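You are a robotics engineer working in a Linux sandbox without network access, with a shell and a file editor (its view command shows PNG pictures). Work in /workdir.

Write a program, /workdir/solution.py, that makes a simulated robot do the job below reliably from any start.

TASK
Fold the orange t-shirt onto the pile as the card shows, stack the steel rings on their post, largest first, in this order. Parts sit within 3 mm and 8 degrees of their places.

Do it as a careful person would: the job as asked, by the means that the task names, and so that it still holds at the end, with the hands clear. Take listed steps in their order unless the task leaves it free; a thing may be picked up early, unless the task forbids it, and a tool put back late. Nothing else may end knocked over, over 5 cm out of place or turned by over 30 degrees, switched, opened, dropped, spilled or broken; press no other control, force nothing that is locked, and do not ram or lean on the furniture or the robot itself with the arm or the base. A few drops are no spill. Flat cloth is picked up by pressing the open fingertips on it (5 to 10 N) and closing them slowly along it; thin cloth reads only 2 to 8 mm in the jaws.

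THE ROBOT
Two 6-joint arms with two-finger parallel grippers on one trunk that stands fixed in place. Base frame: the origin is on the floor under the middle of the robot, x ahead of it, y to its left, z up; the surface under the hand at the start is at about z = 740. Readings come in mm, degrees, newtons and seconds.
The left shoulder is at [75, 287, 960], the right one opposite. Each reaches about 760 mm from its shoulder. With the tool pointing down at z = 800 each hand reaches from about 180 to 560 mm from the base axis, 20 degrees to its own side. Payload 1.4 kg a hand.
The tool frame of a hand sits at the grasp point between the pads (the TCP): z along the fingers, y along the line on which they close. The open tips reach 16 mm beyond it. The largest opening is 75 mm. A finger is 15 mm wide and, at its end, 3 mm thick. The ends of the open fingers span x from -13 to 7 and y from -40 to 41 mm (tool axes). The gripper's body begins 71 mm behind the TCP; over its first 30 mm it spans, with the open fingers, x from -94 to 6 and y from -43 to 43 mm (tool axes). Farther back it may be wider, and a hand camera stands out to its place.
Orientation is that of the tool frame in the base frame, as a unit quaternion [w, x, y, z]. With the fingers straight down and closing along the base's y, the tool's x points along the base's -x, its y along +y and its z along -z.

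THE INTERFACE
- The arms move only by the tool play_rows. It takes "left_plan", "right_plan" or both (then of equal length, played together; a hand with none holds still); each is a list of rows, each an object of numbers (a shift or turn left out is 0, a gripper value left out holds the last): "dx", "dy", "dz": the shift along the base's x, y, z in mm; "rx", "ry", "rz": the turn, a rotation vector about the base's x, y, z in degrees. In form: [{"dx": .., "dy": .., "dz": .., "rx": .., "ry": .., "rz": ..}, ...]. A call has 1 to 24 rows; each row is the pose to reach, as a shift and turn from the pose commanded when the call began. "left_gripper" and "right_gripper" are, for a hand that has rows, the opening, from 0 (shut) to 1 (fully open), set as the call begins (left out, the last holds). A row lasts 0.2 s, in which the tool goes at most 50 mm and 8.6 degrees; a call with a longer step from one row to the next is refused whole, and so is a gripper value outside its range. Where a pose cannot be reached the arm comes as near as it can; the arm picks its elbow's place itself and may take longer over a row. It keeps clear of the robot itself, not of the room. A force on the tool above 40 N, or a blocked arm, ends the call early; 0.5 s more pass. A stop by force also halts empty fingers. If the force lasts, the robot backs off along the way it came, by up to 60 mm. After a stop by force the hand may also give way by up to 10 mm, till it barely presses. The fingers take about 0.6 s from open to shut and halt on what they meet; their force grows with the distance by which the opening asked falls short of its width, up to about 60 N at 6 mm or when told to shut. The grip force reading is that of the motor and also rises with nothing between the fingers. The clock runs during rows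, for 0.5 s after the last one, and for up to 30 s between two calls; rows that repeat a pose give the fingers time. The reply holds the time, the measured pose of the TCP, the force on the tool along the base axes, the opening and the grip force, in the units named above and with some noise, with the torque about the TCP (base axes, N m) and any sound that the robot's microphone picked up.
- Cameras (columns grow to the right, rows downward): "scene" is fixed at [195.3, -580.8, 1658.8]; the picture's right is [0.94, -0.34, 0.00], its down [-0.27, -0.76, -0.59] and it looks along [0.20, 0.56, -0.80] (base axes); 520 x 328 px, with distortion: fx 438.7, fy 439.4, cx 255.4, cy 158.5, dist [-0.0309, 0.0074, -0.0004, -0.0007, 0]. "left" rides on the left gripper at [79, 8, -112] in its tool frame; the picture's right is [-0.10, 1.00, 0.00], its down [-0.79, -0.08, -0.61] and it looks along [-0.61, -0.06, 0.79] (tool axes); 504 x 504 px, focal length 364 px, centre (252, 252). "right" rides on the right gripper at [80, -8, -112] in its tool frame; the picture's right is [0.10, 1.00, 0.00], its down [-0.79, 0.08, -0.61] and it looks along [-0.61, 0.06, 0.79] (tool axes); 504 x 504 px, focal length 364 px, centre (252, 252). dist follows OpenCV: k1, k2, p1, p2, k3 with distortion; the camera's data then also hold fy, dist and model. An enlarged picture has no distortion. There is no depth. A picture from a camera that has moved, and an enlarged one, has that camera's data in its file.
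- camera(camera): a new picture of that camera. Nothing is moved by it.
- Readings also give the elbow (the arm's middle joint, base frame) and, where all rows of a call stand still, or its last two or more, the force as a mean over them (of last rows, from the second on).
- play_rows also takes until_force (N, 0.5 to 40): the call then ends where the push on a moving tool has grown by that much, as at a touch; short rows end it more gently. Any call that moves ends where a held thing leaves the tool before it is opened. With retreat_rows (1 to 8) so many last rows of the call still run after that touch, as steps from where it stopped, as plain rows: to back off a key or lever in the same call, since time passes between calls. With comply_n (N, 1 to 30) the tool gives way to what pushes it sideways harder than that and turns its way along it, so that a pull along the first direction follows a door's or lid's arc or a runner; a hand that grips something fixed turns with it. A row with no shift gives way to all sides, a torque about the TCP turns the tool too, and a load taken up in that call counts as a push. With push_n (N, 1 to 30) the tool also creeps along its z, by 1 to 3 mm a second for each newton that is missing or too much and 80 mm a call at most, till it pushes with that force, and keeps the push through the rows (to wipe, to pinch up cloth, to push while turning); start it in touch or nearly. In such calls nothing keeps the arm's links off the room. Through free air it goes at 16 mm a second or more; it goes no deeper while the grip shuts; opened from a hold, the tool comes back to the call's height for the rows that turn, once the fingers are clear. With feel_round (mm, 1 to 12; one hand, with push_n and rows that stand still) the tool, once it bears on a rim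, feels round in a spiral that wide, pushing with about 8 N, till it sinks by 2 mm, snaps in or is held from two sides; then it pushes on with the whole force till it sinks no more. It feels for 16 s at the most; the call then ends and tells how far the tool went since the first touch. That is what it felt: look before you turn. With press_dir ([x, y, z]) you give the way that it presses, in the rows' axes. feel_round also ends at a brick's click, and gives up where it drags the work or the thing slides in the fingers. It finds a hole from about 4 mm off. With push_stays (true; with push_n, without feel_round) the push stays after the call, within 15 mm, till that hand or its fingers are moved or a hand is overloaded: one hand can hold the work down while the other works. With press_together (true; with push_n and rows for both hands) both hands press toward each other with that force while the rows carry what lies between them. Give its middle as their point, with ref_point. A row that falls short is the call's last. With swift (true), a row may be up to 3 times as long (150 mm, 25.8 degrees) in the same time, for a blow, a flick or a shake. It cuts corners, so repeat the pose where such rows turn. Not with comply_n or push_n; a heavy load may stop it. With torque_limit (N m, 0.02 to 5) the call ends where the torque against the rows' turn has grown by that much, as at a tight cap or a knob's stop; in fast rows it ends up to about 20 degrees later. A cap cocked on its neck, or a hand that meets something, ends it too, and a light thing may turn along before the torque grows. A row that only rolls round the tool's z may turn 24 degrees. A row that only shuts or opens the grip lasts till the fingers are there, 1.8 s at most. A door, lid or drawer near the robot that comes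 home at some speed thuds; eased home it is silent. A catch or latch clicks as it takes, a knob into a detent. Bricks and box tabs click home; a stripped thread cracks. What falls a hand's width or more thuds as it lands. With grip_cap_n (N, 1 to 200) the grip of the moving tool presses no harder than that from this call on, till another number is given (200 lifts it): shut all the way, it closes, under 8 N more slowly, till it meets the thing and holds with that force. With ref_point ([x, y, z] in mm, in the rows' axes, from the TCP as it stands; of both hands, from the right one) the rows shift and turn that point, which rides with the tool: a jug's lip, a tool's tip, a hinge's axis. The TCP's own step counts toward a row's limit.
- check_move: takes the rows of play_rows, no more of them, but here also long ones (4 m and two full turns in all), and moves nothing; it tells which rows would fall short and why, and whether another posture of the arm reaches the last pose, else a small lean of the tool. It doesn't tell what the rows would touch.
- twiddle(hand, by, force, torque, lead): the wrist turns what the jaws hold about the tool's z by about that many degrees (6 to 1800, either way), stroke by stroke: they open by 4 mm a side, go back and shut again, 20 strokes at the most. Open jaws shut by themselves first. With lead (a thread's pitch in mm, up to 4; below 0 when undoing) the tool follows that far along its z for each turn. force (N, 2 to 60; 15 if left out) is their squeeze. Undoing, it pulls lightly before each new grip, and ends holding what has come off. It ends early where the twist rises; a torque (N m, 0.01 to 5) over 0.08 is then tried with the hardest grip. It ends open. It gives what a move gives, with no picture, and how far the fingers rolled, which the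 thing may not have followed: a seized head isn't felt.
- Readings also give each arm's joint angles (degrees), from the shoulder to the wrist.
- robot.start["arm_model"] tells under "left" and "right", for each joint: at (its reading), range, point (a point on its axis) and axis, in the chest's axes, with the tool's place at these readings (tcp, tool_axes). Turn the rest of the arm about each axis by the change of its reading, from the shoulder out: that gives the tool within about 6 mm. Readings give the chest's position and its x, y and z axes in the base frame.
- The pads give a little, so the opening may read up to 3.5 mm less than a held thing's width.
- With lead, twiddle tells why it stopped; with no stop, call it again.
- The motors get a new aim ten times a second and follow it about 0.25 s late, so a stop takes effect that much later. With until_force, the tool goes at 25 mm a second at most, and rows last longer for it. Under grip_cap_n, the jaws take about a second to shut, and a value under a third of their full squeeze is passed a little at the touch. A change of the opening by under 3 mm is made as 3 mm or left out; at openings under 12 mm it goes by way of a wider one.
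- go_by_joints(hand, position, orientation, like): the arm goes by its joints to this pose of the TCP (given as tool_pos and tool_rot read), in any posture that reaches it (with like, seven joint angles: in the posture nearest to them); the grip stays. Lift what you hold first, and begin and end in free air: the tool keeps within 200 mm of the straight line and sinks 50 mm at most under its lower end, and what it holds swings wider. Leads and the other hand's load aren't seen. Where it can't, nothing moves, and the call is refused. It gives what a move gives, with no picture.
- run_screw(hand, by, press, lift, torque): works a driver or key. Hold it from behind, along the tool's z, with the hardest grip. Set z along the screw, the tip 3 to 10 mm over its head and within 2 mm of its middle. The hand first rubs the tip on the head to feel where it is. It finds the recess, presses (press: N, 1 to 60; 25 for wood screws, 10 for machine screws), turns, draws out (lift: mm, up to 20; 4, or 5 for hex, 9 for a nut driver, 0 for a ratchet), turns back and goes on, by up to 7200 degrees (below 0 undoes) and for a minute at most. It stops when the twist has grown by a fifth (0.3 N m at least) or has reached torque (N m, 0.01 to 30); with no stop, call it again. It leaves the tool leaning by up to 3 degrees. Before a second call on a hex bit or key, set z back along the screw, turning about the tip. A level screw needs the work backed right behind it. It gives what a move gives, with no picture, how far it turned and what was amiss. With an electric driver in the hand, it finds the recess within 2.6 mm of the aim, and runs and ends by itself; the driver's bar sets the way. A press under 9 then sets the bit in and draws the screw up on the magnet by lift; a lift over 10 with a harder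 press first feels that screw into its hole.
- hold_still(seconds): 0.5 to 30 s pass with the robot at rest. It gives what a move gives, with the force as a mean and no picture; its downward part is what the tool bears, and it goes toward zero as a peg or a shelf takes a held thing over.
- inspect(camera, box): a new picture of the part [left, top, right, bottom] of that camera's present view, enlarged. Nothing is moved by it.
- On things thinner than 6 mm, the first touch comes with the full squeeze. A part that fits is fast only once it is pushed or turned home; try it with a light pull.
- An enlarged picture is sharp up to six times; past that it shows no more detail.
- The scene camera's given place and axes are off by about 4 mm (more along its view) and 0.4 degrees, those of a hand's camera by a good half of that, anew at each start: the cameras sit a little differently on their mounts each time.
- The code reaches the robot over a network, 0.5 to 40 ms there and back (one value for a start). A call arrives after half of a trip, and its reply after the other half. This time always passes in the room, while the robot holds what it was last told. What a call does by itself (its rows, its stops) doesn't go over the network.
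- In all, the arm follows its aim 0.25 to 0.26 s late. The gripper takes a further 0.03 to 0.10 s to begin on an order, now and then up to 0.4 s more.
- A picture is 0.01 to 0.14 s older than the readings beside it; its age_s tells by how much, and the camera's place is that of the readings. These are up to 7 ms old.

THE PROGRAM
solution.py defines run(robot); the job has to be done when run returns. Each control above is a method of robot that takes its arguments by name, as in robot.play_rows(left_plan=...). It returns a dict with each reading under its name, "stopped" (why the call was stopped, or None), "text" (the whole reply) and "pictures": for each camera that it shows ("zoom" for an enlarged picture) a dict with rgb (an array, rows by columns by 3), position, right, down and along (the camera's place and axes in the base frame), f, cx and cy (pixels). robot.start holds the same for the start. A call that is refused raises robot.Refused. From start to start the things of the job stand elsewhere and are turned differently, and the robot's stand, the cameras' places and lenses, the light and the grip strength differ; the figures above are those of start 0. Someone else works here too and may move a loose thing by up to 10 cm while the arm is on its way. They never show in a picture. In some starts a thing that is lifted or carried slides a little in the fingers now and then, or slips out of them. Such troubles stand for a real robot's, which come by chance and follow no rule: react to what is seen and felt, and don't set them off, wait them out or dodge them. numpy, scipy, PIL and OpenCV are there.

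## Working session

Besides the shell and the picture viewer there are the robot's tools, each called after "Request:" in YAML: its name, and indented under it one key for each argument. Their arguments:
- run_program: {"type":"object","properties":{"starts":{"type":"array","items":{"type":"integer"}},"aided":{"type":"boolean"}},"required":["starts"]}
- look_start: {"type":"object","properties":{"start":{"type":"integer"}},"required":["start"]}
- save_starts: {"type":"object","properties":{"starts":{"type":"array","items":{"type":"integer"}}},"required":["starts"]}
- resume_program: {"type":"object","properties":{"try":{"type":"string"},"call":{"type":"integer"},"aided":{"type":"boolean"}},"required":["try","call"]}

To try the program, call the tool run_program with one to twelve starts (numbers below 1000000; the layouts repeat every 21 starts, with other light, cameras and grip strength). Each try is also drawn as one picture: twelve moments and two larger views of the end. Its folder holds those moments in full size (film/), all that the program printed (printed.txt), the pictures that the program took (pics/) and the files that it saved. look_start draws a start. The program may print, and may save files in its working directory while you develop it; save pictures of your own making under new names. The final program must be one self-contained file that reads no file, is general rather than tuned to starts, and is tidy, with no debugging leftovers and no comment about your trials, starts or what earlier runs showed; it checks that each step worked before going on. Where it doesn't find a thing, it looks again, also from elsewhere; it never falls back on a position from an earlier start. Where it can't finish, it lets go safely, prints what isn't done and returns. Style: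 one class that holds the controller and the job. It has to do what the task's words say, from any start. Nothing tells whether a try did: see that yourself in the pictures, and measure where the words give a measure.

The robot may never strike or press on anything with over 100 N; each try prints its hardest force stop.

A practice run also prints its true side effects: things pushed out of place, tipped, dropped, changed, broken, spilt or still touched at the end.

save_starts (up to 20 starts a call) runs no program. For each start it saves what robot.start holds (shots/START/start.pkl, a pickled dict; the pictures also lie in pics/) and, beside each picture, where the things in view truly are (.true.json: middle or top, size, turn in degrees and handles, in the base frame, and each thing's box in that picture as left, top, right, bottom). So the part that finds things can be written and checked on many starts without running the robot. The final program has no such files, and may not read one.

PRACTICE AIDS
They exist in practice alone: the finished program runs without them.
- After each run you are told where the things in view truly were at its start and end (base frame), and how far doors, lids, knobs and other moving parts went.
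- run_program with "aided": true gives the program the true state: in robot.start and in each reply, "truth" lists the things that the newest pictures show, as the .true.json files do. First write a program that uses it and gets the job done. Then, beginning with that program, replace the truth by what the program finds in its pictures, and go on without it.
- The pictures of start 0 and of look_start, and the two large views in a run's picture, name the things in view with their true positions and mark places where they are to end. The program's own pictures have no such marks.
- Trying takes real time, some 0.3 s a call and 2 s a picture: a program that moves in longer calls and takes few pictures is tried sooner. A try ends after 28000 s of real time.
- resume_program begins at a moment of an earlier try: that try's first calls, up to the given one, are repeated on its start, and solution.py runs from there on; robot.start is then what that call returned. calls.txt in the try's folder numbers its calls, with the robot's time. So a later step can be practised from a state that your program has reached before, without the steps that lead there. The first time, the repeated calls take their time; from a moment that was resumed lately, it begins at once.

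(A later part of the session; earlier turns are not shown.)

View /workdir/pics/m1.png

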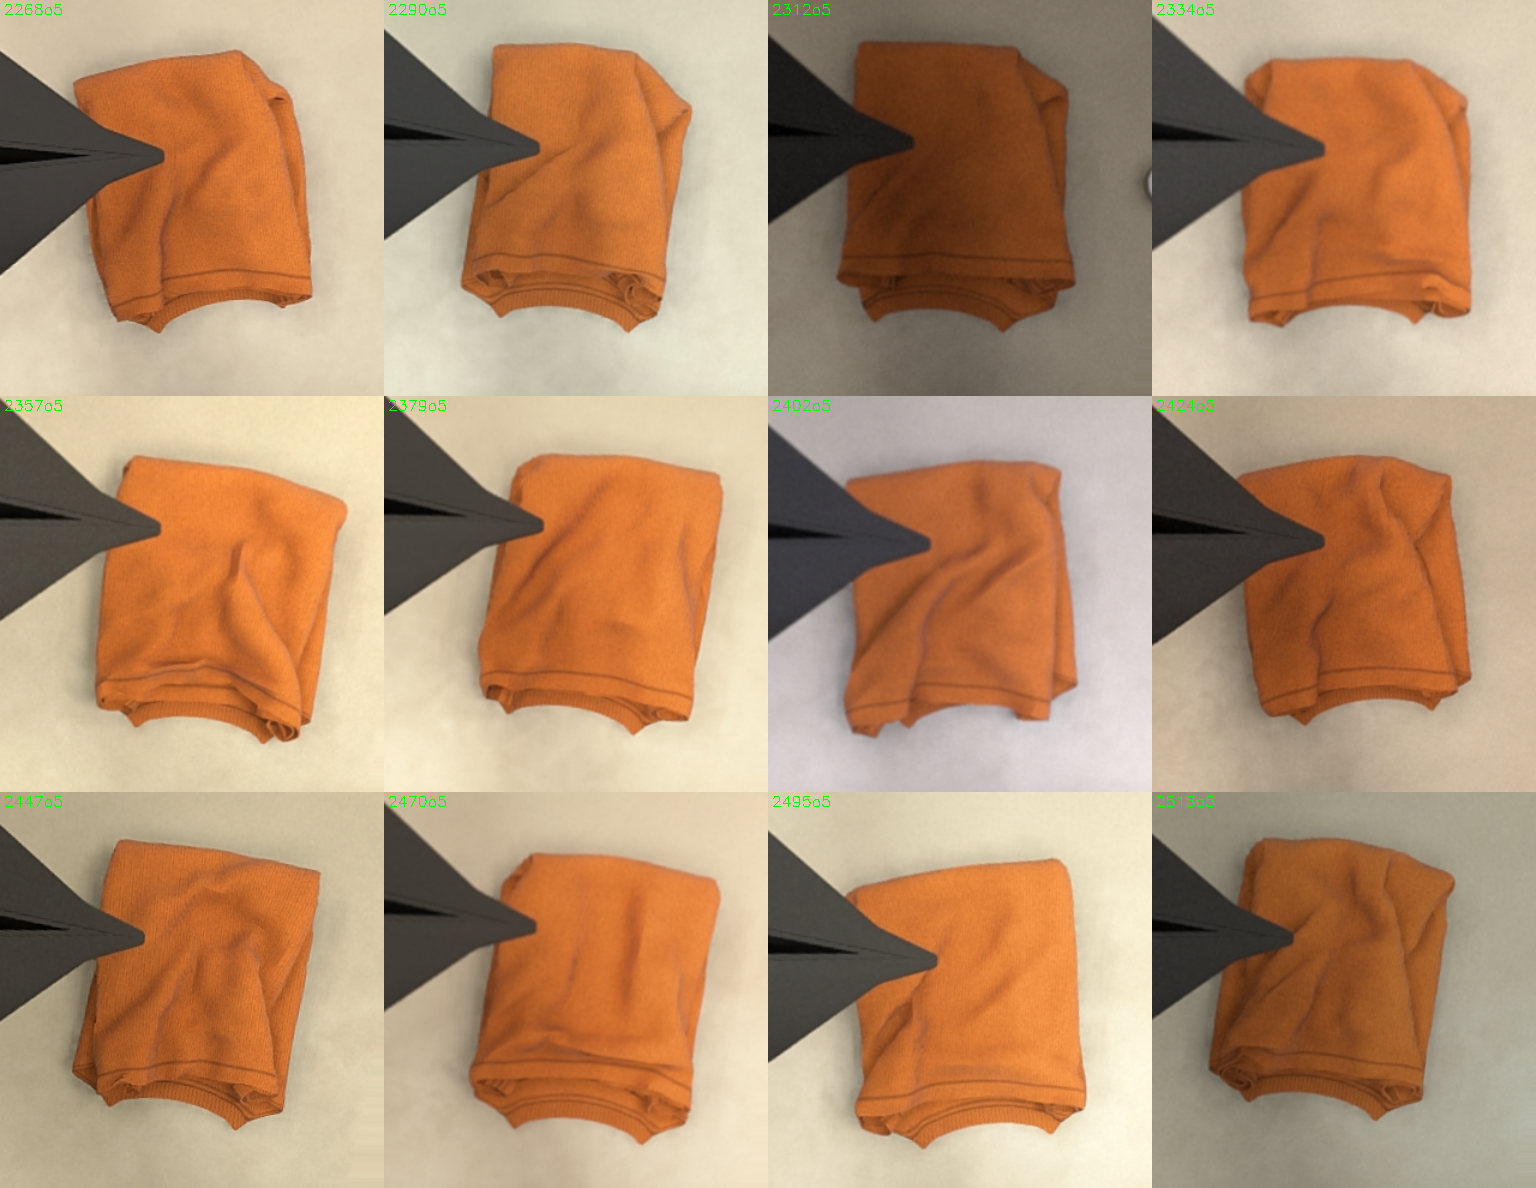

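View /workdir/pics/m.png

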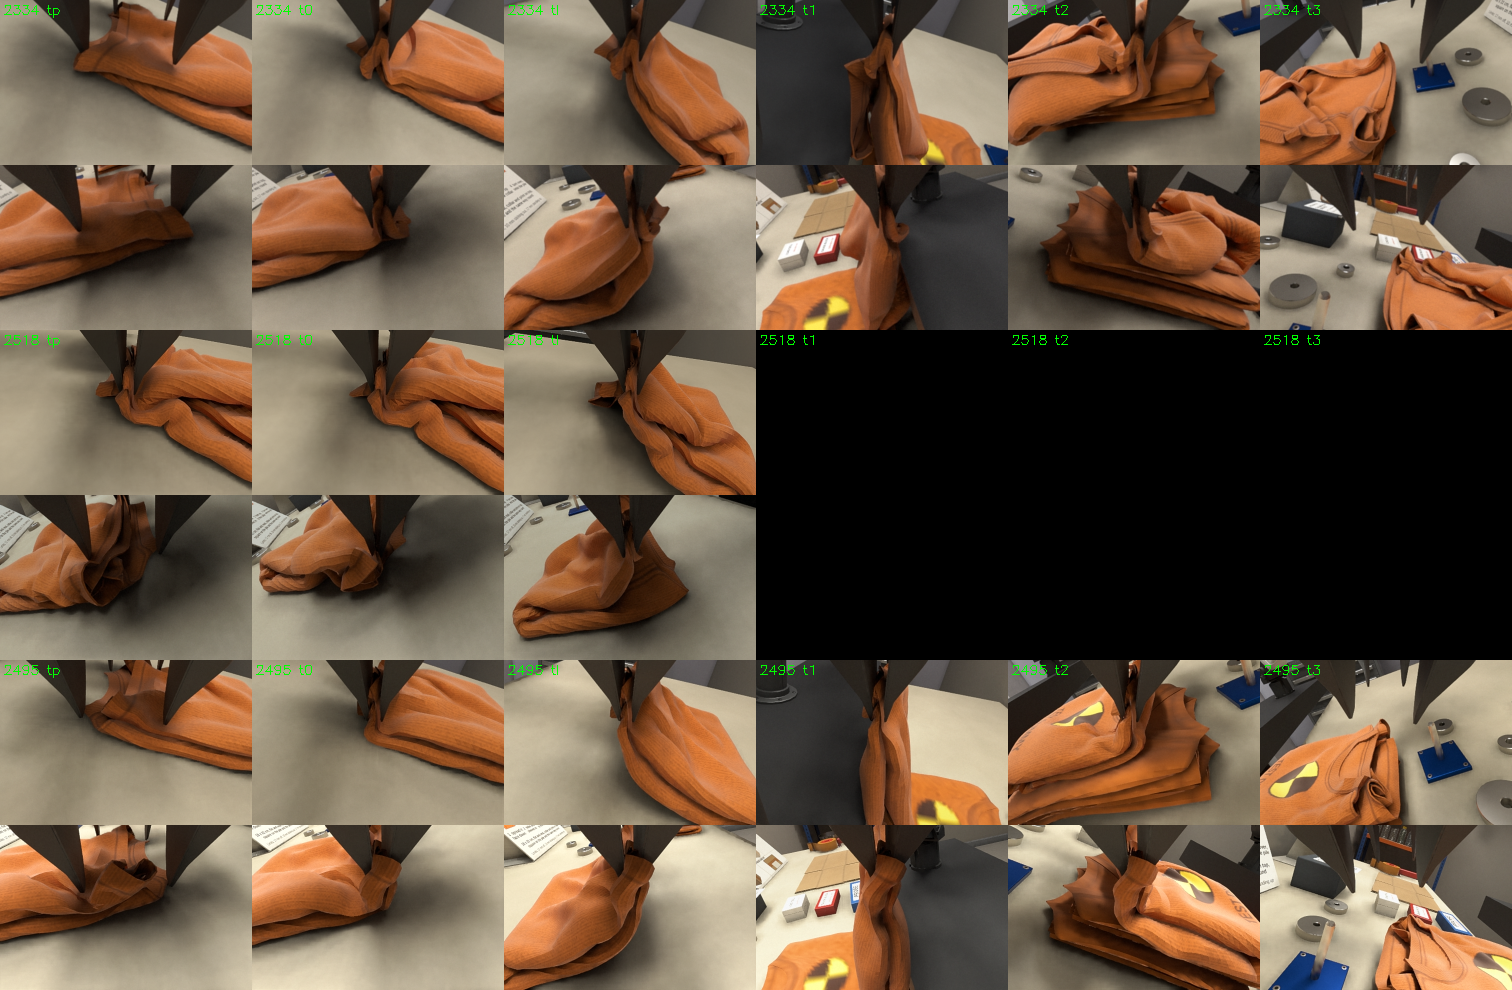

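```bash
cd /workdir && cp -r src src_034 && wc -l src/* dev/* && cat src/00_head.py src/10_motion.py
```

```text
   100 src/00_head.py
   270 src/10_motion.py
   104 src/20_sight.py
   116 src/30_cloth_sight.py
   334 src/35_fold.py
   341 src/40_rings.py
    38 dev/base.py
   102 dev/c.py
    12 dev/c1.py
    11 dev/c2.py
    12 dev/c3.py
    22 dev/e1.py
    29 dev/e2.py
    27 dev/e3.py
    52 dev/e4.py
   122 dev/e5.py
    24 dev/e6.py
     8 dev/e7.py
    14 dev/e8.py
    25 dev/e9.py
    22 dev/f1.py
    19 dev/k1.py
    13 dev/k2.py
    96 dev/lib.py
    77 dev/mot.py
    24 dev/p1.py
    21 dev/p2.py
    27 dev/p3.py
    47 dev/r1.py
    32 dev/r2.py
    17 dev/s1.py
    39 dev/vis.py
    49 dev/x.py
    77 dev/y.py
  2323 total
"""Folds the t-shirt onto the pile, then stacks the rings on their post."""
import cv2
import numpy as np
from scipy.optimize import least_squares
from scipy.spatial.transform import Rotation

HANDS = ('left', 'right')
SIDE = {'left': 1, 'right': -1}
JOINTS = [0, 1, 3, 4, 5, 6]
ROW = ('dx', 'dy', 'dz', 'rx', 'ry', 'rz')
TABLE = 740.0
OPEN = 75.0
TIP = np.array([-3.0, 0.0, 16.0])
TCP = FREE = np.zeros(3)
UP = np.array([0.0, 0.0, 1.0])
STIFFNESS = np.array([1400, 1400, 1400, 170, 170, 170])
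SLIDING = 0.4
EVEN = (1.0, 1.0, 2.0)
LEVEL = (2.5, 0.6, 2.0)

HALF_SHIRT = np.array([[0, 0], [0, 166.5], [265, 166.5], [249, 205], [343, 257], [411, 144],
                       [438, 68], [450, 54], [440, 36], [435, 18], [434, 0]])
SHIRT = np.vstack([HALF_SHIRT, (HALF_SHIRT * [1, -1])[-2:0:-1]])
LENGTH, CUFF, SLANT = 450.0, np.array([296.0, 231.0]), 29.0
STRIP = np.array([440.0, 180.0])
BOX = np.array([[-0.5, -0.5], [-0.5, 0.5], [0.5, 0.5], [0.5, -0.5]])
PILE, PILE_TOP, PRINT_BACK = np.array([220.0, 180.0]), TABLE + 42, 12.0

RINGS = (58.0, 49.0, 40.0, 31.0)
HOLE, THICK = 12.0, 12.0
PLATE, PLATE_TOP, POST = 63.6, TABLE + 8, 63.5
TALL, CARRY = TABLE + 80, TABLE + 120
LEANS = (0, 14, 22, 30, 38, 46, 52)
CLOSE_UP = (85, 0, 420, 335)


def vec(*values):
    return np.array(values, float)


def unit(v):
    return np.asarray(v, float) / np.linalg.norm(v)


def turn(degrees):
    """Rotation matrix of a rotation vector given in degrees."""
    return cv2.Rodrigues(np.radians(np.asarray(degrees, float)))[0]


def turn_of(matrix):
    return np.degrees(Rotation.from_matrix(matrix).as_rotvec())


def attitude(yaw, tilt=0.0, pitch=0.0):
    """Tool pointing down, pitched about its closing line, tilted along it, then yawed."""
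    return turn([0, 0, yaw]) @ turn([tilt, 0, 0]) @ turn([0, -pitch, 0]) @ np.diag([-1.0, 1, -1])


def heading(v):
    return np.degrees(np.arctan2(v[1], v[0]))


def flat(v):
    return vec(v[0], v[1], 0)


def apart(a, b):
    """Distance as seen from above."""
    return np.linalg.norm(a[..., :2] - b[..., :2], axis=-1)


class Unfinished(Exception):
    pass


class Job:
    def __init__(self, robot):
        self.robot = robot
        self.state = dict(robot.start)
        chest = vec(*robot.start['chest position'])
        self.arms = {}
        for hand in HANDS:
            m = robot.start['arm_model'][hand]
            self.arms[hand] = dict(
                at=np.array(m['at'])[JOINTS], range=np.array(m['range'], float)[JOINTS],
                points=np.array(m['point'])[JOINTS] + chest,
                axes=np.array([unit(m['axis'][i]) for i in JOINTS]), tcp=m['tcp'] + chest,
                rot=Rotation.from_matrix(np.array(m['tool_axes']).T).as_matrix())
        self.sent = {hand: self.joints(hand) for hand in HANDS}
        self.goal = {hand: self.joints(hand) for hand in HANDS}
        self.lag = {hand: vec(0.38, 1.1, 0.55, 1.0, 0.85, 0.85) for hand in HANDS}
        self.load = {hand: FREE for hand in HANDS}
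        self.drag = {hand: 0.0 for hand in HANDS}
        self.loose, self.missed, self.adrift = [], [], set()
        self.bend = 35
        self.cast = {}
        for camera, picture in robot.start['pictures'].items():
            red, _, blue = cv2.split(np.asarray(picture['rgb'], np.float32))
            self.cast[camera] = np.median(((red - blue) / (red + 10))[blue >= np.percentile(blue, 80)])
        self.skew = self.shirt = self.pile = self.perch = self.plate = self.post = None

    # ------------------------------------------------------------------- arms

    def call(self, name, **arguments):
        reply = getattr(self.robot, name)(**arguments)
        self.state.update(reply)
        return reply

    def joints(self, hand):
        """The joint readings, made to agree with the steadier reading of the tool's place."""
        q = np.array(self.state[hand + '_joint angles'], float)[JOINTS]
        tcp, _, points, axes = self.chain(hand, q)
        jac = np.radians(np.cross(axes, tcp - points).T)
        return q + np.linalg.solve(jac.T @ jac + np.eye(6), jac.T @ (self.state[hand + '_tool_pos'] - tcp))

    def opening(self, hand):
        return self.state[hand + '_opening']

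    def chain(self, hand, q):
        """TCP, tool axes, and a point on and the direction of every joint axis."""
        arm = self.arms[hand]
        rot, shift, points, axes = np.eye(3), np.zeros(3), [], []
        for point, axis, angle in zip(arm['points'], arm['axes'], q - arm['at']):
            points.append(rot @ point + shift)
            axes.append(rot @ axis)
            step = turn(axis * angle)
            shift = shift + rot @ (point - step @ point)
            rot = rot @ step
        return rot @ arm['tcp'] + shift, rot @ arm['rot'], np.array(points), np.array(axes)

    def pose(self, hand, q=None, point=TIP):
        tcp, rot = self.chain(hand, self.joints(hand) if q is None else q)[:2]
        return tcp + rot @ point, rot

    def aim(self, hand, point=TIP):
        return self.pose(hand, self.goal[hand], point)

    def bearing(self, hand, place):
        return heading(place - self.arms[hand]['points'][0])

    def solve(self, hand, place, rot, q, point=TIP, give=EVEN):
        """Joints that put a point of the tool at a place, as nearly in the attitude as they can.

        give weighs a miss about the tool's x, y and z."""
        low, high = (self.arms[hand]['range'] + [3, -3]).T
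        low[2], low[4], high[4] = self.bend, 18, 162
        q = np.clip(q, low, high)
        weight = 12 * np.array(give)[:, None] * rot.T
        for _ in range(60):
            tcp, now, points, axes = self.chain(hand, q)
            at = tcp + now @ point
            miss = np.r_[place - at, weight @ cv2.Rodrigues(rot @ now.T)[0].ravel()]
            jac = np.vstack([np.cross(axes, at - points).T, weight @ axes.T])
            free = np.ones(6, bool)
            for _ in range(3):
                j = jac * free
                step = np.degrees(np.linalg.solve(j.T @ j + 4 * np.eye(6), j.T @ miss))
                stuck = ((q <= low) & (step < 0)) | ((q >= high) & (step > 0))
                if not stuck.any():
                    break
                free &= ~stuck
            size = np.abs(step).max()
            q = np.clip(q + step * min(1, 12 / max(size, 1e-9)), low, high)
            if size < 0.01:
                break
        return q

    def reach(self, hand, place, rot, point=TIP, give=EVEN):
        """Joints for a pose, sought from the arm's plain posture."""
        bearing = self.bearing(hand, place)
        roll = (heading(rot[:, 1]) - 90 - bearing + 180) % 360 - 180
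        seed = vec(-SIDE[hand] * bearing, 30, 85, 60, 90, SIDE[hand] * np.clip(roll, -110, 110))
        return self.solve(hand, place, rot, seed, point, give)

    def can_reach(self, hand, place, rot, bend=36):
        """Whether the hand gets to a pose with its elbow still bent by this much."""
        q = self.reach(hand, place, rot)
        at, now = self.pose(hand, q)
        return q[2] > bend and max(np.linalg.norm(at - place), np.linalg.norm(turn_of(now @ rot.T))) < 1

    @staticmethod
    def friction(q):
        """How far each joint's command must lead for it to move down, and up."""
        lift = max(q[1], -10)
        return (-vec(0.35, 0.65 + 0.024 * lift, 1.0, 1.05, 0.85, 0.9),
                vec(0.35, 0.9 + 0.008 * lift, 0.75, 1.05, 0.85, 0.9))

    def sag(self, hand, q, force):
        """How far each soft joint's command must lead for the fingertips to push with a force."""
        tcp, rot, points, axes = self.chain(hand, q)
        return np.cross(axes, tcp + rot @ TIP - points) @ force / STIFFNESS

    def shift(self, hand, start, end):
        """The row that takes the tool from one set of joints to another."""
        (a, ra), (b, rb) = self.chain(hand, start)[:2], self.chain(hand, end)[:2]
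        return np.r_[b - a, turn_of(rb @ ra.T)]

    def split(self, start, end):
        """Joint commands from one to another, for each hand, in steps that a row can take."""
        moves = [self.shift(hand, start[hand], end[hand]) for hand in end]
        if all(np.linalg.norm(m[:3]) < 49 and np.linalg.norm(m[3:]) < 8.4 for m in moves):
            return [end]
        middle = {hand: (start[hand] + end[hand]) / 2 for hand in end}
        return self.split(start, middle) + self.split(middle, end)

    def send(self, rows, width=None):
        """Plays joint commands, a list for each hand. False if the call was stopped."""
        steps = [self.sent]
        for step in zip(*rows.values()):
            steps += self.split(steps[-1], dict(zip(rows, step)))
        grips = {} if width is None else {
            hand + '_gripper': float(np.clip(width / OPEN, 0, 1)) for hand in rows}
        for first in range(1, len(steps), 24):
            part = steps[first:first + 24]
            plans = {hand + '_plan': [dict(zip(ROW, map(float, self.shift(hand, self.sent[hand], step[hand]))))
                                      for step in part] for hand in rows}
            reply = self.call('play_rows', **plans, **grips)
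            self.sent = dict(self.sent, **part[-1])
            if reply['stopped'] or 'hand out of reach' in reply['text']:
                for hand in rows:
                    q = self.goal[hand] = self.joints(hand)
                    self.load[hand] = FREE
                    self.adrift.add(hand)
                    self.sent[hand] = q if reply['stopped'] else q + np.clip(self.sent[hand] - q, *self.friction(q))
                return False
        return True

    def drive(self, goals, width=None, hold=0, force=FREE):
        """Moves through joint goals, leading each joint by its friction and by its share of a force.

        After a stop the robot's own aim is not known; it is told from where the hand next comes to rest."""
        rows = {}
        for hand, way in goals.items():
            q = self.joints(hand)
            lead, rows[hand] = self.sent[hand] - q - self.sag(hand, q, self.load[hand]), []
            low, high = (self.arms[hand]['range'] + [0.3, -0.3]).T
            push = force - self.drag[hand] * (force[2] < 0) * UP
            for goal in way:
                lead = np.clip(lead + 8 * (goal - q), *self.friction(goal))
                rows[hand].append(np.clip(goal + lead + self.sag(hand, goal, push), low, high))
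                q = goal
            rows[hand] += rows[hand][-1:] * hold
            self.goal[hand], self.load[hand] = way[-1], push
        done = self.send(rows, width)
        for hand in self.adrift & set(goals) if done and hold and not force.any() else ():
            self.adrift.remove(hand)
            if np.linalg.norm(self.miss(hand)) > 4:
                self.sent[hand] = self.sent[hand] - self.goal[hand] + self.joints(hand)
        return done

    def follow(self, paths, width=None, hold=0, point=TIP, give=EVEN, force=FREE):
        """Takes a point of each tool through its list of poses, one to a row."""
        goals = {}
        for hand, poses in paths.items():
            q, goals[hand] = self.goal[hand], []
            for place, rot in poses:
                q = self.solve(hand, place, rot, q, point, give)
                goals[hand].append(q)
        return self.drive(goals, width, hold, force)

    def move(self, targets, width=None, pace=40, point=TIP, **options):
        """Straight to a pose for each hand; an attitude of None keeps the present one."""
        ends = {}
        for hand, (place, rot) in targets.items():
            start, now = self.aim(hand, point)
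            ends[hand] = start, now, place - start, turn_of((now if rot is None else rot) @ now.T)
        n = int(np.ceil(max(max(np.linalg.norm(way) / pace, np.linalg.norm(swing) / 7.5, 1)
                            for _, _, way, swing in ends.values())))
        paths = {hand: [(start + way * k / n, turn(swing * k / n) @ now) for k in range(1, n + 1)]
                 for hand, (start, now, way, swing) in ends.items()}
        return self.follow(paths, width, point=point, **options)

    def move_by(self, hands, way, width=None, **options):
        return self.move({hand: (self.aim(hand)[0] + way, None) for hand in hands}, width, **options)

    def travel(self, targets, width=None, hold=0, point=TIP, give=EVEN):
        """Goes through free air by the joints, never sinking below the lower end of the way."""
        ends = {hand: (self.goal[hand], self.reach(hand, place, rot, point, give))
                for hand, (place, rot) in targets.items()}
        n = int(np.ceil(max(max(np.linalg.norm(self.shift(hand, a, b)[:3]) / 40,
                                np.abs(b - a).max() / 7, 1) for hand, (a, b) in ends.items())))
        goals = {hand: [] for hand in ends}
        for hand, (start, end) in ends.items():
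            low, high = self.pose(hand, start)[0][2], self.pose(hand, end)[0][2]
            for k in range(1, n):
                q = start + (end - start) * k / n
                at, now = self.pose(hand, q)
                at[2] = low + (high - low) * k / n
                goals[hand].append(self.solve(hand, at, now, q))
            goals[hand].append(end)
        self.drive(goals, width, hold)
        astray = [hand for hand, (_, end) in ends.items()
                  if np.linalg.norm(self.shift(hand, self.joints(hand), end)[:3]) > 12]
        for hand in astray:
            self.sent[hand] = self.sent[hand] - self.goal[hand] + self.joints(hand)
        return not astray or self.drive({hand: [ends[hand][1]] for hand in astray}, width, hold)

    def alight(self, hands):
        """Backs off and comes down to the goal again.

        Each joint then arrives from the same side every time, and stops short by a known lag."""
        rows, sides = {}, {}
        for hand in hands:
            goal, (place, rot) = self.goal[hand], self.aim(hand)
            up = self.solve(hand, place + 28 * UP, rot, goal) - goal
            sides[hand] = np.where(up < -0.01, -1, 1)
            back = sides[hand] * np.maximum(np.abs(up), (2, 6.3, 5, 5, 4.2, 4.2))
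            rows[hand] = [goal - sides[hand] * self.lag[hand] + back * k / 3 for k in (3, 3, 2, 1, 0, 0)]
        done = self.send(rows)
        for hand in hands:
            seen = sides[hand] * (self.joints(hand) - self.sent[hand])
            self.lag[hand] += 0.7 * np.clip(seen - self.lag[hand], -0.8, 0.8) * done
        return done

    def miss(self, hand):
        """How far the fingertips are from their goal."""
        return self.pose(hand)[0] - self.aim(hand)[0]

    def settle(self, hands, within=2.0, tries=2):
        """Corrects, in free air, what the soft joints have left of the last move."""
        for _ in range(tries):
            off = [hand for hand in hands if np.linalg.norm(self.miss(hand)) > within]
            if not off or not self.alight(off):
                break

    def nudge(self, hand, way, pace=5):
        """Goes on from where the tool has got to, with the joints' lag left as it is."""
        q, (place, rot) = self.joints(hand), self.pose(hand)
        n = int(np.ceil(np.linalg.norm(way) / pace + 1e-6))
        goals = [self.solve(hand, place + way * min(k / n, 1), rot, q) for k in range(1, n + 2)]
        self.goal[hand] = goals[-1]
        return self.send({hand: [self.sent[hand] + goal - q for goal in goals]})

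    def grip(self, hands, width, rows=1):
        return self.send({hand: [self.sent[hand]] * rows for hand in hands}, width)

    def rise(self, hand, height=CARRY):
        """Goes straight up to a height, if it is lower."""
        if self.aim(hand)[0][2] < height - 5:
            self.move({hand: (flat(self.aim(hand)[0]) + height * UP, None)}, pace=25)

    def park(self, hand):
        place = vec(270, 330 * SIDE[hand], 960)
        if np.linalg.norm(self.aim(hand)[0] - place) > 20:
            self.travel({hand: (place, attitude(0))})

    def at_level(self, hand, place):
        """A place, raised or lowered to where the fingertips are."""
        return flat(place) + self.pose(hand)[0][2] * UP

    def touch_down(self, targets, force, give=EVEN):
        """Lowers the fingertips onto a surface about here, till they bear on it with about this force."""
        self.follow({hand: [(place + height * UP, rot) for height in (20, 12, 6)]
                     for hand, (place, rot) in targets.items()}, give=give)
        targets = dict(targets)
        for _ in range(8):
            done = self.follow({hand: [(self.at_level(hand, place) - depth * UP, rot) for depth in (1, 3)]
                                for hand, (place, rot) in targets.items()}, hold=1, give=give, force=-force * UP)
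            if not done:
                break
            for hand, (place, _) in list(targets.items()):
                felt, yields = self.state[hand + '_force'][2], (apart(place, self.arms[hand]['points'][0]) / 283) ** 2
                halted = 3 - self.miss(hand)[2] < 0.45 * (3 + force * yields)
                if halted and felt < force / 2 and self.drag[hand] < 6:
                    self.drag[hand] += 2
                elif halted or felt > force + 7:
                    del targets[hand]
            if not targets:
                break
        return done
```

```bash
cd /workdir && cat src/35_fold.py
```

```text
    # ---------------------------------------------------------- folding

    def overview(self, y):
        """A picture of the table's left side from high up, with the left hand's camera."""
        self.travel({'left': (vec(375, y, 1045), turn([0, -10, 0]) @ attitude(90, 0, -27))}, 0, hold=1, point=TCP)
        self.settle(['left'], 4, 1)
        return self.corrected(self.look('left'), *self.skew)

    def scene(self):
        rows, columns = self.robot.start['pictures']['scene']['rgb'].shape[:2]
        return self.look('scene', (0, 0, columns, rows))

    def find_shirt(self):
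        """Finds the spread shirt, and from its known shape how the left camera truly sits."""
        self.travel({hand: (vec(200, 520 * SIDE[hand], 1000), attitude(50 * SIDE[hand])) for hand in HANDS}, 0)
        scene = self.scene()
        rough, score = self.locate(scene, SHIRT, TABLE + 3)
        self.skew = np.zeros((2, 3))
        view = self.overview(rough[1] / 2 + 125 if score > 0.3 else 250)
        pose, score = self.locate(view, SHIRT, TABLE + 3)
        if score < 0.4:
            raise Unfinished('the spread shirt was not found')
        views = [view, scene] if apart(pose, rough) < 60 else [view]
        self.shirt, self.skew = self.fit_outline(views, SHIRT, TABLE + 3, [pose, rough])
        left, right = self.cuff(1), self.cuff(-1)
        if left is None or right is None:
            raise Unfinished('the sleeves were not found')
        yaw = heading(left - right) - 90
        pose = self.ahead(vec(*(left + right)[:2] / 2, yaw), -CUFF[0])
        self.shirt, self.skew = self.fit_outline([view], SHIRT, TABLE + 3, [self.shirt], known=pose)
        return right

    def over(self, place):
        """A picture of the pile from high up, with the right hand's camera."""
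        self.park('left')
        self.travel({'right': (flat(place) + (-10, -85, 1010), turn([0, -10, 0]) @ attitude(-90, 0, -33))},
                    0, hold=1, point=TCP)
        return self.look('right')

    def find_pile(self):
        """Finds the pile by its print, and notes the place from which it is seen well."""
        for y in (-175, -265, -85, -175):
            self.perch = self.print_in(self.over(vec(290, y)), PILE_TOP)
            seen = None if self.perch is None else self.print_in(self.over(self.perch), PILE_TOP)
            if seen is not None:
                self.pile = self.ahead(seen, PRINT_BACK)
                return self.park('right')
        raise Unfinished('the pile was not found')

    def over_cuff(self, side, share=0.0):
        """The left hand's attitude across a cuff, as it has turned with a share of the fold."""
        along = self.frame(self.shirt)[1][:, 0]
        return turn(along * side * self.o['cuff'][side][0] * share) @ attitude(self.shirt[2] + side * SLANT * (1 - 2 * share))

    def cuff(self, side):
        """Takes the left hand over a cuff, and gives the middle of its edge as seen from there."""
        (origin, axes), rot, spot = self.frame(self.shirt), self.over_cuff(side), CUFF * (1, side)
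        place = origin + axes[:, :2] @ spot + side * -17 * rot[:, 1]
        if apart(self.aim('left')[0], place) > 40:
            self.rise('left', TABLE + 85)
            self.travel({'left': (place + 85 * UP, rot)}, 30, give=LEVEL)
        self.move({'left': (place + 26 * UP, rot)}, 30, pace=20, hold=1, give=LEVEL)
        self.settle(['left'], 4, 1)
        return self.fit_part(self.look('left'), SHIRT, self.shirt, spot)

    def follow_shirt(self):
        view = self.overview(self.shirt[1] / 2 + 125)
        self.shirt = self.fit_outline([view], SHIRT, TABLE + 3, [self.shirt], 30)[0]
        return view

    def measure(self, pose, size, height, aside):
        """Pose and size of the folded shirt that lies about here, and its rim."""
        view = self.overview(pose[1] + aside)
        points = self.ground(view, self.rim(view), TABLE + height)
        points = points[(points[:, 1] > self.pile[1] + 135) & (points[:, 0] < 715) & (points[:, 0] > 140)]
        if len(points) < 200:
            raise Unfinished('the shirt was lost from sight')
        return *self.fit_box(points, pose[2], size), points

    def pinch(self, hands, width, slide, force, steps):
        """Shuts the jaws, which bear on the cloth, in steps while the hands slide on by so much."""
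        starts = {hand: self.aim(hand) for hand in hands}
        for share in np.linspace(0, 1, steps + 1)[1:]:
            self.follow({hand: [(self.at_level(hand, place + slide * share) + (slide[2] / steps - 1) * UP, rot)]
                         for hand, (place, rot) in starts.items()}, width * (1 - share), int(share),
                        give=LEVEL, force=force * (SLIDING * unit(flat(slide)) - UP))
        if max(self.opening(hand) for hand in hands) > 14:
            self.grip(hands, 0, 2)
        return [hand for hand in hands if self.opening(hand) > 1.4]

    def fold_side(self, side, cuff):
        """Pinches a cuff and lays it on the shirt's middle, so that the whole side folds in with it."""
        hand, width, (origin, axes) = 'left', 30, self.frame(self.shirt)
        along, out, level = axes[:, 0], side * axes[:, 1], 21 + 3 * side + self.o['cuff'][side][1]
        beyond = side * self.over_cuff(side)[:, 1]
        self.touch_down({hand: (cuff - beyond * (2 + width / 2) + 2 * UP, self.over_cuff(side))}, 5, LEVEL)
        if not self.pinch([hand], width, -beyond * width / 2, 5, 2):
            self.let_go([hand], FREE, width)
            return False
        start = cuff - beyond * (2 + width)
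        ahead, aside = CUFF - (2 + width) * vec(beyond @ along, beyond @ out)
        end, path = origin + (ahead + 8) * along + (STRIP[1] + 15 - aside) * out, []
        for share in np.linspace(0, 1, 16)[1:]:
            rise, way = np.sin(np.pi * share), (1 - np.cos(np.pi * share)) / 2
            path.append((start + (end - start) * way - 20 * rise ** 2 * along
                         + (2 + (level - 2) * way + 47 * rise) * UP, self.over_cuff(side, share)))
        self.follow({hand: path}, give=LEVEL)
        held = self.opening(hand) > 0.8
        _, _, back, up, wide = self.o['cuff'][side]
        self.let_go([hand], back * side * unit(flat(self.over_cuff(side, 1)[:, 1])) + up * UP, wide)
        return held

    def let_go(self, hands, sweep, width):
        """Opens the jaws, smooths down what they held with a sweep of the fingertips, and lifts them."""
        self.grip(hands, width)
        ways = [sweep * share for share in np.linspace(0, 1, int(np.linalg.norm(sweep) / 14) + 2)[1:]]
        ways += [sweep + height * UP for height in (6, 22, 45, 75)]
        self.follow({hand: [(self.aim(hand)[0] + way, self.aim(hand)[1]) for way in ways] for hand in hands},
                    give=(1.2, 1.2, 2))

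    def shove(self, hand, yaw, start, end, spin=0.0, force=8):
        """Slides and spins the cloth under a hand's open fingertips."""
        self.travel({hand: (start + 90 * UP, attitude(yaw))}, OPEN, give=LEVEL)
        self.move({hand: (start + 45 * UP, attitude(yaw))}, pace=25, give=LEVEL)
        self.touch_down({hand: (start + 5 * UP, attitude(yaw))}, force, LEVEL)
        count = int(max(abs(spin) / 8, apart(start, end) / 14)) + 1
        path = [(self.at_level(hand, start + (end - start) * share) - UP, attitude(yaw + spin * share))
                for share in np.linspace(0, 1, count + 1)[1:]]
        drag = SLIDING * flat(end - start) / max(apart(start, end), abs(spin) * 0.65, 1)
        self.follow({hand: path}, hold=1, give=LEVEL, force=force * (drag - UP))
        self.move({hand: (flat(self.pose(hand)[0]) + (start[2] + 90) * UP, None)}, pace=30, give=LEVEL)

    def slide(self, start, end, spin=0.0, force=8):
        """Shoves the shirt on the table with the left hand."""
        yaw = (self.bearing('left', start) + self.bearing('left', end) - spin) / 2
        self.shove('left', yaw if abs(spin) > 45 else max(yaw - 70, -90 - spin / 2), start, end, spin, force)

    def pair(self, pose, ahead, height, spread, tilt=0.0, pitch=29.0):
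        """Poses for both hands side by side, their jaws closing along a frame's x."""
        origin, axes = self.frame(pose)
        return {hand: (origin + axes @ place, axes @ turn([0, lean, 0]) @ attitude(-90 * SIDE[hand], 0, back))
                for hand, *place, lean, back in zip(HANDS, *np.broadcast_arrays(ahead, spread, height, tilt, pitch))}

    def carry(self, pairs, **options):
        return self.follow({hand: [pair[hand] for pair in pairs] for hand in HANDS}, give=LEVEL, **options)

    def corner(self, hand, edge, half, inset, level, facing=1):
        """Where this hand should hold the end of a cloth that lies about at a frame: along and across it."""
        view, (origin, axes), flip = self.look(hand), self.frame(edge), vec(facing, SIDE[hand])
        along, across = np.arange(-55, 125), np.arange(half + 55, half - 80, -1)
        points = np.dstack(np.meshgrid(along * flip[0], across * flip[1], level + 4, indexing='ij'))
        cloth = self.sample(self.cloth(view), self.project(view, origin + points @ axes.T)) > 0.5
        if not 0.1 < cloth.mean() < 0.9:
            return vec(0, half - inset) * flip
        cloth[-1], cloth[:, -1] = True, True
        ends, sides = along[cloth.argmax(0)], across[cloth.argmax(1)]
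        end = np.clip(np.percentile(ends[:-1], 20), -55, 55)
        side = max(np.median(sides[abs(along - end - 48) < 18]) - inset, across[-12])
        return vec(min(np.median(ends[abs(across - side) < 10]), end + 25), side) * flip

    def take_edge(self, edge, half, inset, width, tilt, inside, force, slide, hands=HANDS):
        """Takes an end of the cloth near its corners; the outer finger of each hand, tilted down, gathers it.

        Gives for each hand where it holds the cloth, along and across, and at what level it has met the table."""
        spots, held = {hand: vec(0, SIDE[hand] * (half - inset), 4) for hand in HANDS}, {}
        cos, sin = np.cos(np.radians(tilt)), np.sin(np.radians(tilt))

        def poses(height):
            ends, sides, levels = np.transpose(list(spots.values()))
            both = self.pair(edge, ends + inside + width / 2 * cos, levels + height + width / 2 * sin, sides, -tilt)
            return {hand: both[hand] for hand in hands}

        for hand, target in poses(91).items():
            self.travel({hand: target}, width, give=LEVEL)
        for _ in range(3):
            self.move(poses(34), width, pace=20, hold=1, give=LEVEL)
            self.settle(hands, 4, 1)
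            for hand in hands:
                spots[hand][:2] = self.corner(hand, edge, half, inset, spots[hand][2])
            for last in (False, True):
                done, astray = self.touch_down(poses(0), force, LEVEL), 0
                for hand in hands if done else ():
                    tip = self.pose(hand)[0]
                    spots[hand][2] = np.clip(tip[2] - TABLE - width / 2 * sin - 2, -6, 16)
                    if not last:
                        spots[hand][1] = self.corner(hand, edge, half, inset, spots[hand][2])[1]
                        astray = max(astray, abs(spots[hand][1] - self.local(edge, tip)[1]))
                if last or done and astray < 8:
                    break
                self.move(poses(36), pace=12, hold=1, give=LEVEL)
            way = self.frame(edge)[1] @ vec(cos, 0, -0.6 * sin) * slide * width
            for hand in self.pinch(hands, width, way, force, int(width / 16)):
                held[hand] = vec(*self.local(edge, self.pose(hand)[0]), spots[hand][2])
            hands, width = [hand for hand in hands if hand not in held], min(width + 6, OPEN)
            if not hands:
                return held
            self.grip(hands, width)
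            self.move_by(hands, 30 * UP, pace=15, hold=1, give=LEVEL)
        raise Unfinished('the shirt could not be pinched')

    def fold_hem(self, hem, half):
        """Lifts the hem, which draws the collar within reach, and lays it on the shoulders."""
        held, lift, start = self.take_edge(hem, half, 25, 38, 3, -2, 4, 0.28), 280, 46
        ends, sides, levels = np.transpose([held[hand] for hand in HANDS])
        spread = sides + (2, -2)
        self.carry([self.pair(hem, ends + (start - ends) * share, levels + 3 + lift * share, spread, -25 * share)
                    for share in np.linspace(0, 1, 11)[1:]])
        shoulders, leaf = LENGTH - 196, 154
        end, lean = shoulders - self.o['short'] + vec(7, -7), self.o['hemlean']
        spine = end - leaf
        path = [self.pair(hem, start + (spine - start) * share, levels + lift + (leaf - lift) * share, spread, -25)
                for share in (0.25, 0.5, 0.75, 1)]
        path += [self.pair(hem, spine + leaf * np.sin(angle), levels + 22 + (leaf - 22) * np.cos(angle) ** 1.5,
                           spread, -25 + (lean + 25) * angle / 1.3) for angle in np.linspace(0, 0.9, 8)[1:]]
        self.carry(path + [self.pair(hem, end - 30, levels + 62, spread, lean)], hold=1)
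        ends, sides = np.transpose([self.corner(hand, self.ahead(hem, shoulders), half, 25, level, -1)
                                    for hand, level in zip(HANDS, levels)])
        spread = sides.mean() + vec(0.5, -0.5) * np.clip(np.ptp(sides), np.ptp(spread) - 2, np.ptp(spread) + 6)
        ends = end + ends.mean() + np.clip(ends - ends.mean(), -4, 4)
        self.carry([self.pair(hem, ends - back, levels + height, spread, lean)
                    for back, height in ((20, 54), (10, 44), (3, 35), (0, 27))])
        self.let_go(HANDS, 44 * self.frame(hem)[1][:, 0] + 16 * UP, 26)

    def pitches(self):
        """How far the hands lean apart over the pile: the farther right it lies, the more the left one does."""
        return vec(*(np.interp(self.pile[1], (-230, -130), span) for span in ((42, 30), (19, 29))))

    def over_pile(self, ahead, height, spread, tilt=0.0):
        """Poses for both hands at a height over the pile."""
        return self.pair(self.pile, ahead, PILE_TOP - TABLE + height, spread, tilt, self.pitches())

    def near_pile(self, yaw):
        """The pile's pose as the right hand's camera shows it from straight above, with the fingertips close by."""
        rot = attitude(self.pile[2] + yaw, 0, -24)
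        place = flat(self.ahead(self.pile, -PRINT_BACK)) + PILE_TOP * UP - 22 * unit(flat(rot[:, 0]))
        self.travel({'right': (place + 80 * UP, rot)}, OPEN)
        self.move({'right': (place + 24 * UP, rot)}, pace=20, hold=1)
        seen = self.print_in(dict(self.look('right'), on_hand=False), PILE_TOP)
        self.rise('right', PILE_TOP + 90)
        return None if seen is None else self.ahead(seen, PRINT_BACK)

    def sight_pile(self):
        """Finds the pile from close by, from two sides."""
        for _ in range(2):
            seen = [self.near_pile(yaw) for yaw in (0, 90)]
            if all(pose is not None for pose in seen):
                self.pile = vec(*np.mean(seen, 0)[:2], np.mean(seen + [self.pile], 0)[2])
                return
            self.find_pile()

    def left_behind(self, hand, edge):
        """Whether cloth still lies on the table where this hand has lifted an end of it."""
        view, (origin, axes) = self.look(hand), self.frame(edge)
        under = np.dstack(np.meshgrid(np.arange(-26, -3, 2), SIDE[hand] * np.arange(-16, 18, 2), 5))
        points = origin + (under + (*self.local(edge, self.pose(hand)[0]), 0)) @ axes.T
        return self.sample(self.cloth(view), self.project(view, points)).mean() > 0.25

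    def take_collar(self, collar, half, bite):
        """Lifts the shoulders with the hem pinched to them. A hand that has the hem alone lays it back and bites again."""
        held, hands, o = {}, HANDS, self.o
        for tried in range(3):
            held.update(self.take_edge(collar, half, 32, bite, o['tilt'] + 4 * tried, o['inside'], 6, o['slide'], hands))
            ends, sides, levels = np.transpose([held[hand] for hand in HANDS])
            self.carry([self.pair(collar, ends + 7 * k, levels + 6 + 22 * k, sides + (2, -2), -10) for k in (1, 2, 3)],
                       hold=1)
            hands = [hand for hand in HANDS if self.left_behind(hand, collar) or self.opening(hand) < 1]
            if not hands:
                return ends + 21, sides + (2, -2)
            back = vec(*[hand in hands for hand in HANDS]) * 8
            self.carry([self.pair(collar, ends + back + 4 * k, levels + 14 + 18 * k, sides, -10) for k in (2, 1, 0)])
            self.let_go(hands, FREE, 30)
        raise Unfinished('the folded shirt could not be picked up')

    def turn_over(self, collar, length, half):
        """Hangs the packet from its shoulders and lays it on the pile, fold first, which brings its front up."""
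        o = self.o
        bite, low = o['bite'], o['low']
        ends, spread = self.take_collar(collar, half, bite)
        taken = bite + o['inside']
        hang, start = length - taken, taken + 30
        self.carry([self.pair(collar, ends + (start - ends) * share, 76 + (hang + 10) * share, spread, -10 - 10 * share)
                    for share in np.linspace(0, 1, 10)[1:]])
        spread, near, end = spread - spread.mean(), o['near'], length / 2 - taken + o['over']
        here, there = self.ahead(collar, start), self.ahead(self.pile, near)
        self.carry([self.pair(here + (there - here) * share, 0, hang + 86, spread, -20 + 10 * share,
                              29 + (self.pitches() - 29) * share)
                    for share in (1 - np.cos(np.linspace(0, np.pi, 19)[1:])) / 2], hold=3)
        path = [self.over_pile(near, hang + 44 - 11 * k, spread, -10 + 2.5 * k) for k in (1, 2, 3, 4)]
        path += [self.over_pile(end + (near - end) * rest ** 1.6, low + (hang - low) * rest ** 1.15, spread,
                                o['lean'] * (1 - rest)) for rest in np.linspace(1, 0, 19)[1:]]
        self.carry(path)
        self.let_go(HANDS, (taken + o['open'] / 2 - 10) * self.frame(self.pile)[1][:, 0] + o['up'] * UP, o['open'])

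    def ahead(self, pose, distance):
        return pose + distance * vec(*self.frame(pose)[1][:2, 0], 0)

    def fold_sides(self):
        cuff = self.find_shirt()
        for side in (-1, 1):
            for _ in range(4):
                if cuff is not None and self.fold_side(side, cuff):
                    break
                cuff = self.cuff(side)
            else:
                raise Unfinished('a sleeve could not be folded in')
            if side < 0:
                self.follow_shirt()
            cuff = None

    def fold_shirt(self):
        self.bend, o = 52, self.o
        self.find_pile()
        self.fold_sides()
        strip, size, _ = self.measure(self.ahead(self.shirt, LENGTH / 2), STRIP, 5, 5)
        hem = self.ahead(strip, -size[0] / 2)
        way = vec(235 - hem[0], max(-75, min(140 - hem[1], 0)), 0)
        press = self.frame(self.ahead(hem, 228))[0]
        self.slide(press, press + way)
        strip, size, _ = self.measure(strip + way, STRIP, 5, 5)
        self.fold_hem(self.ahead(strip, -size[0] / 2), size[1] / 2)
        self.park('right')
        packet, size, _ = self.measure(strip, PILE, 10, 35)
        for tried in range(3):
            spin = -1.15 * packet[2] if tried else -194 - packet[2]
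            place = vec(405, 200, TABLE)
            if tried and abs(packet[2]) < 12 and abs(packet[0] - 395) < 35:
                break
            self.slide(self.frame(packet)[0], place, spin, 10)
            packet, size, rim = self.measure(flat(place), PILE, 10, 35)
        ends = np.percentile(self.local(packet, rim)[:, 0], (2, 95)) + (6, 0)
        self.sight_pile()
        self.turn_over(self.ahead(packet, ends[0]), ends[1] - ends[0], size[1] / 2)
        self.bend = 35
```

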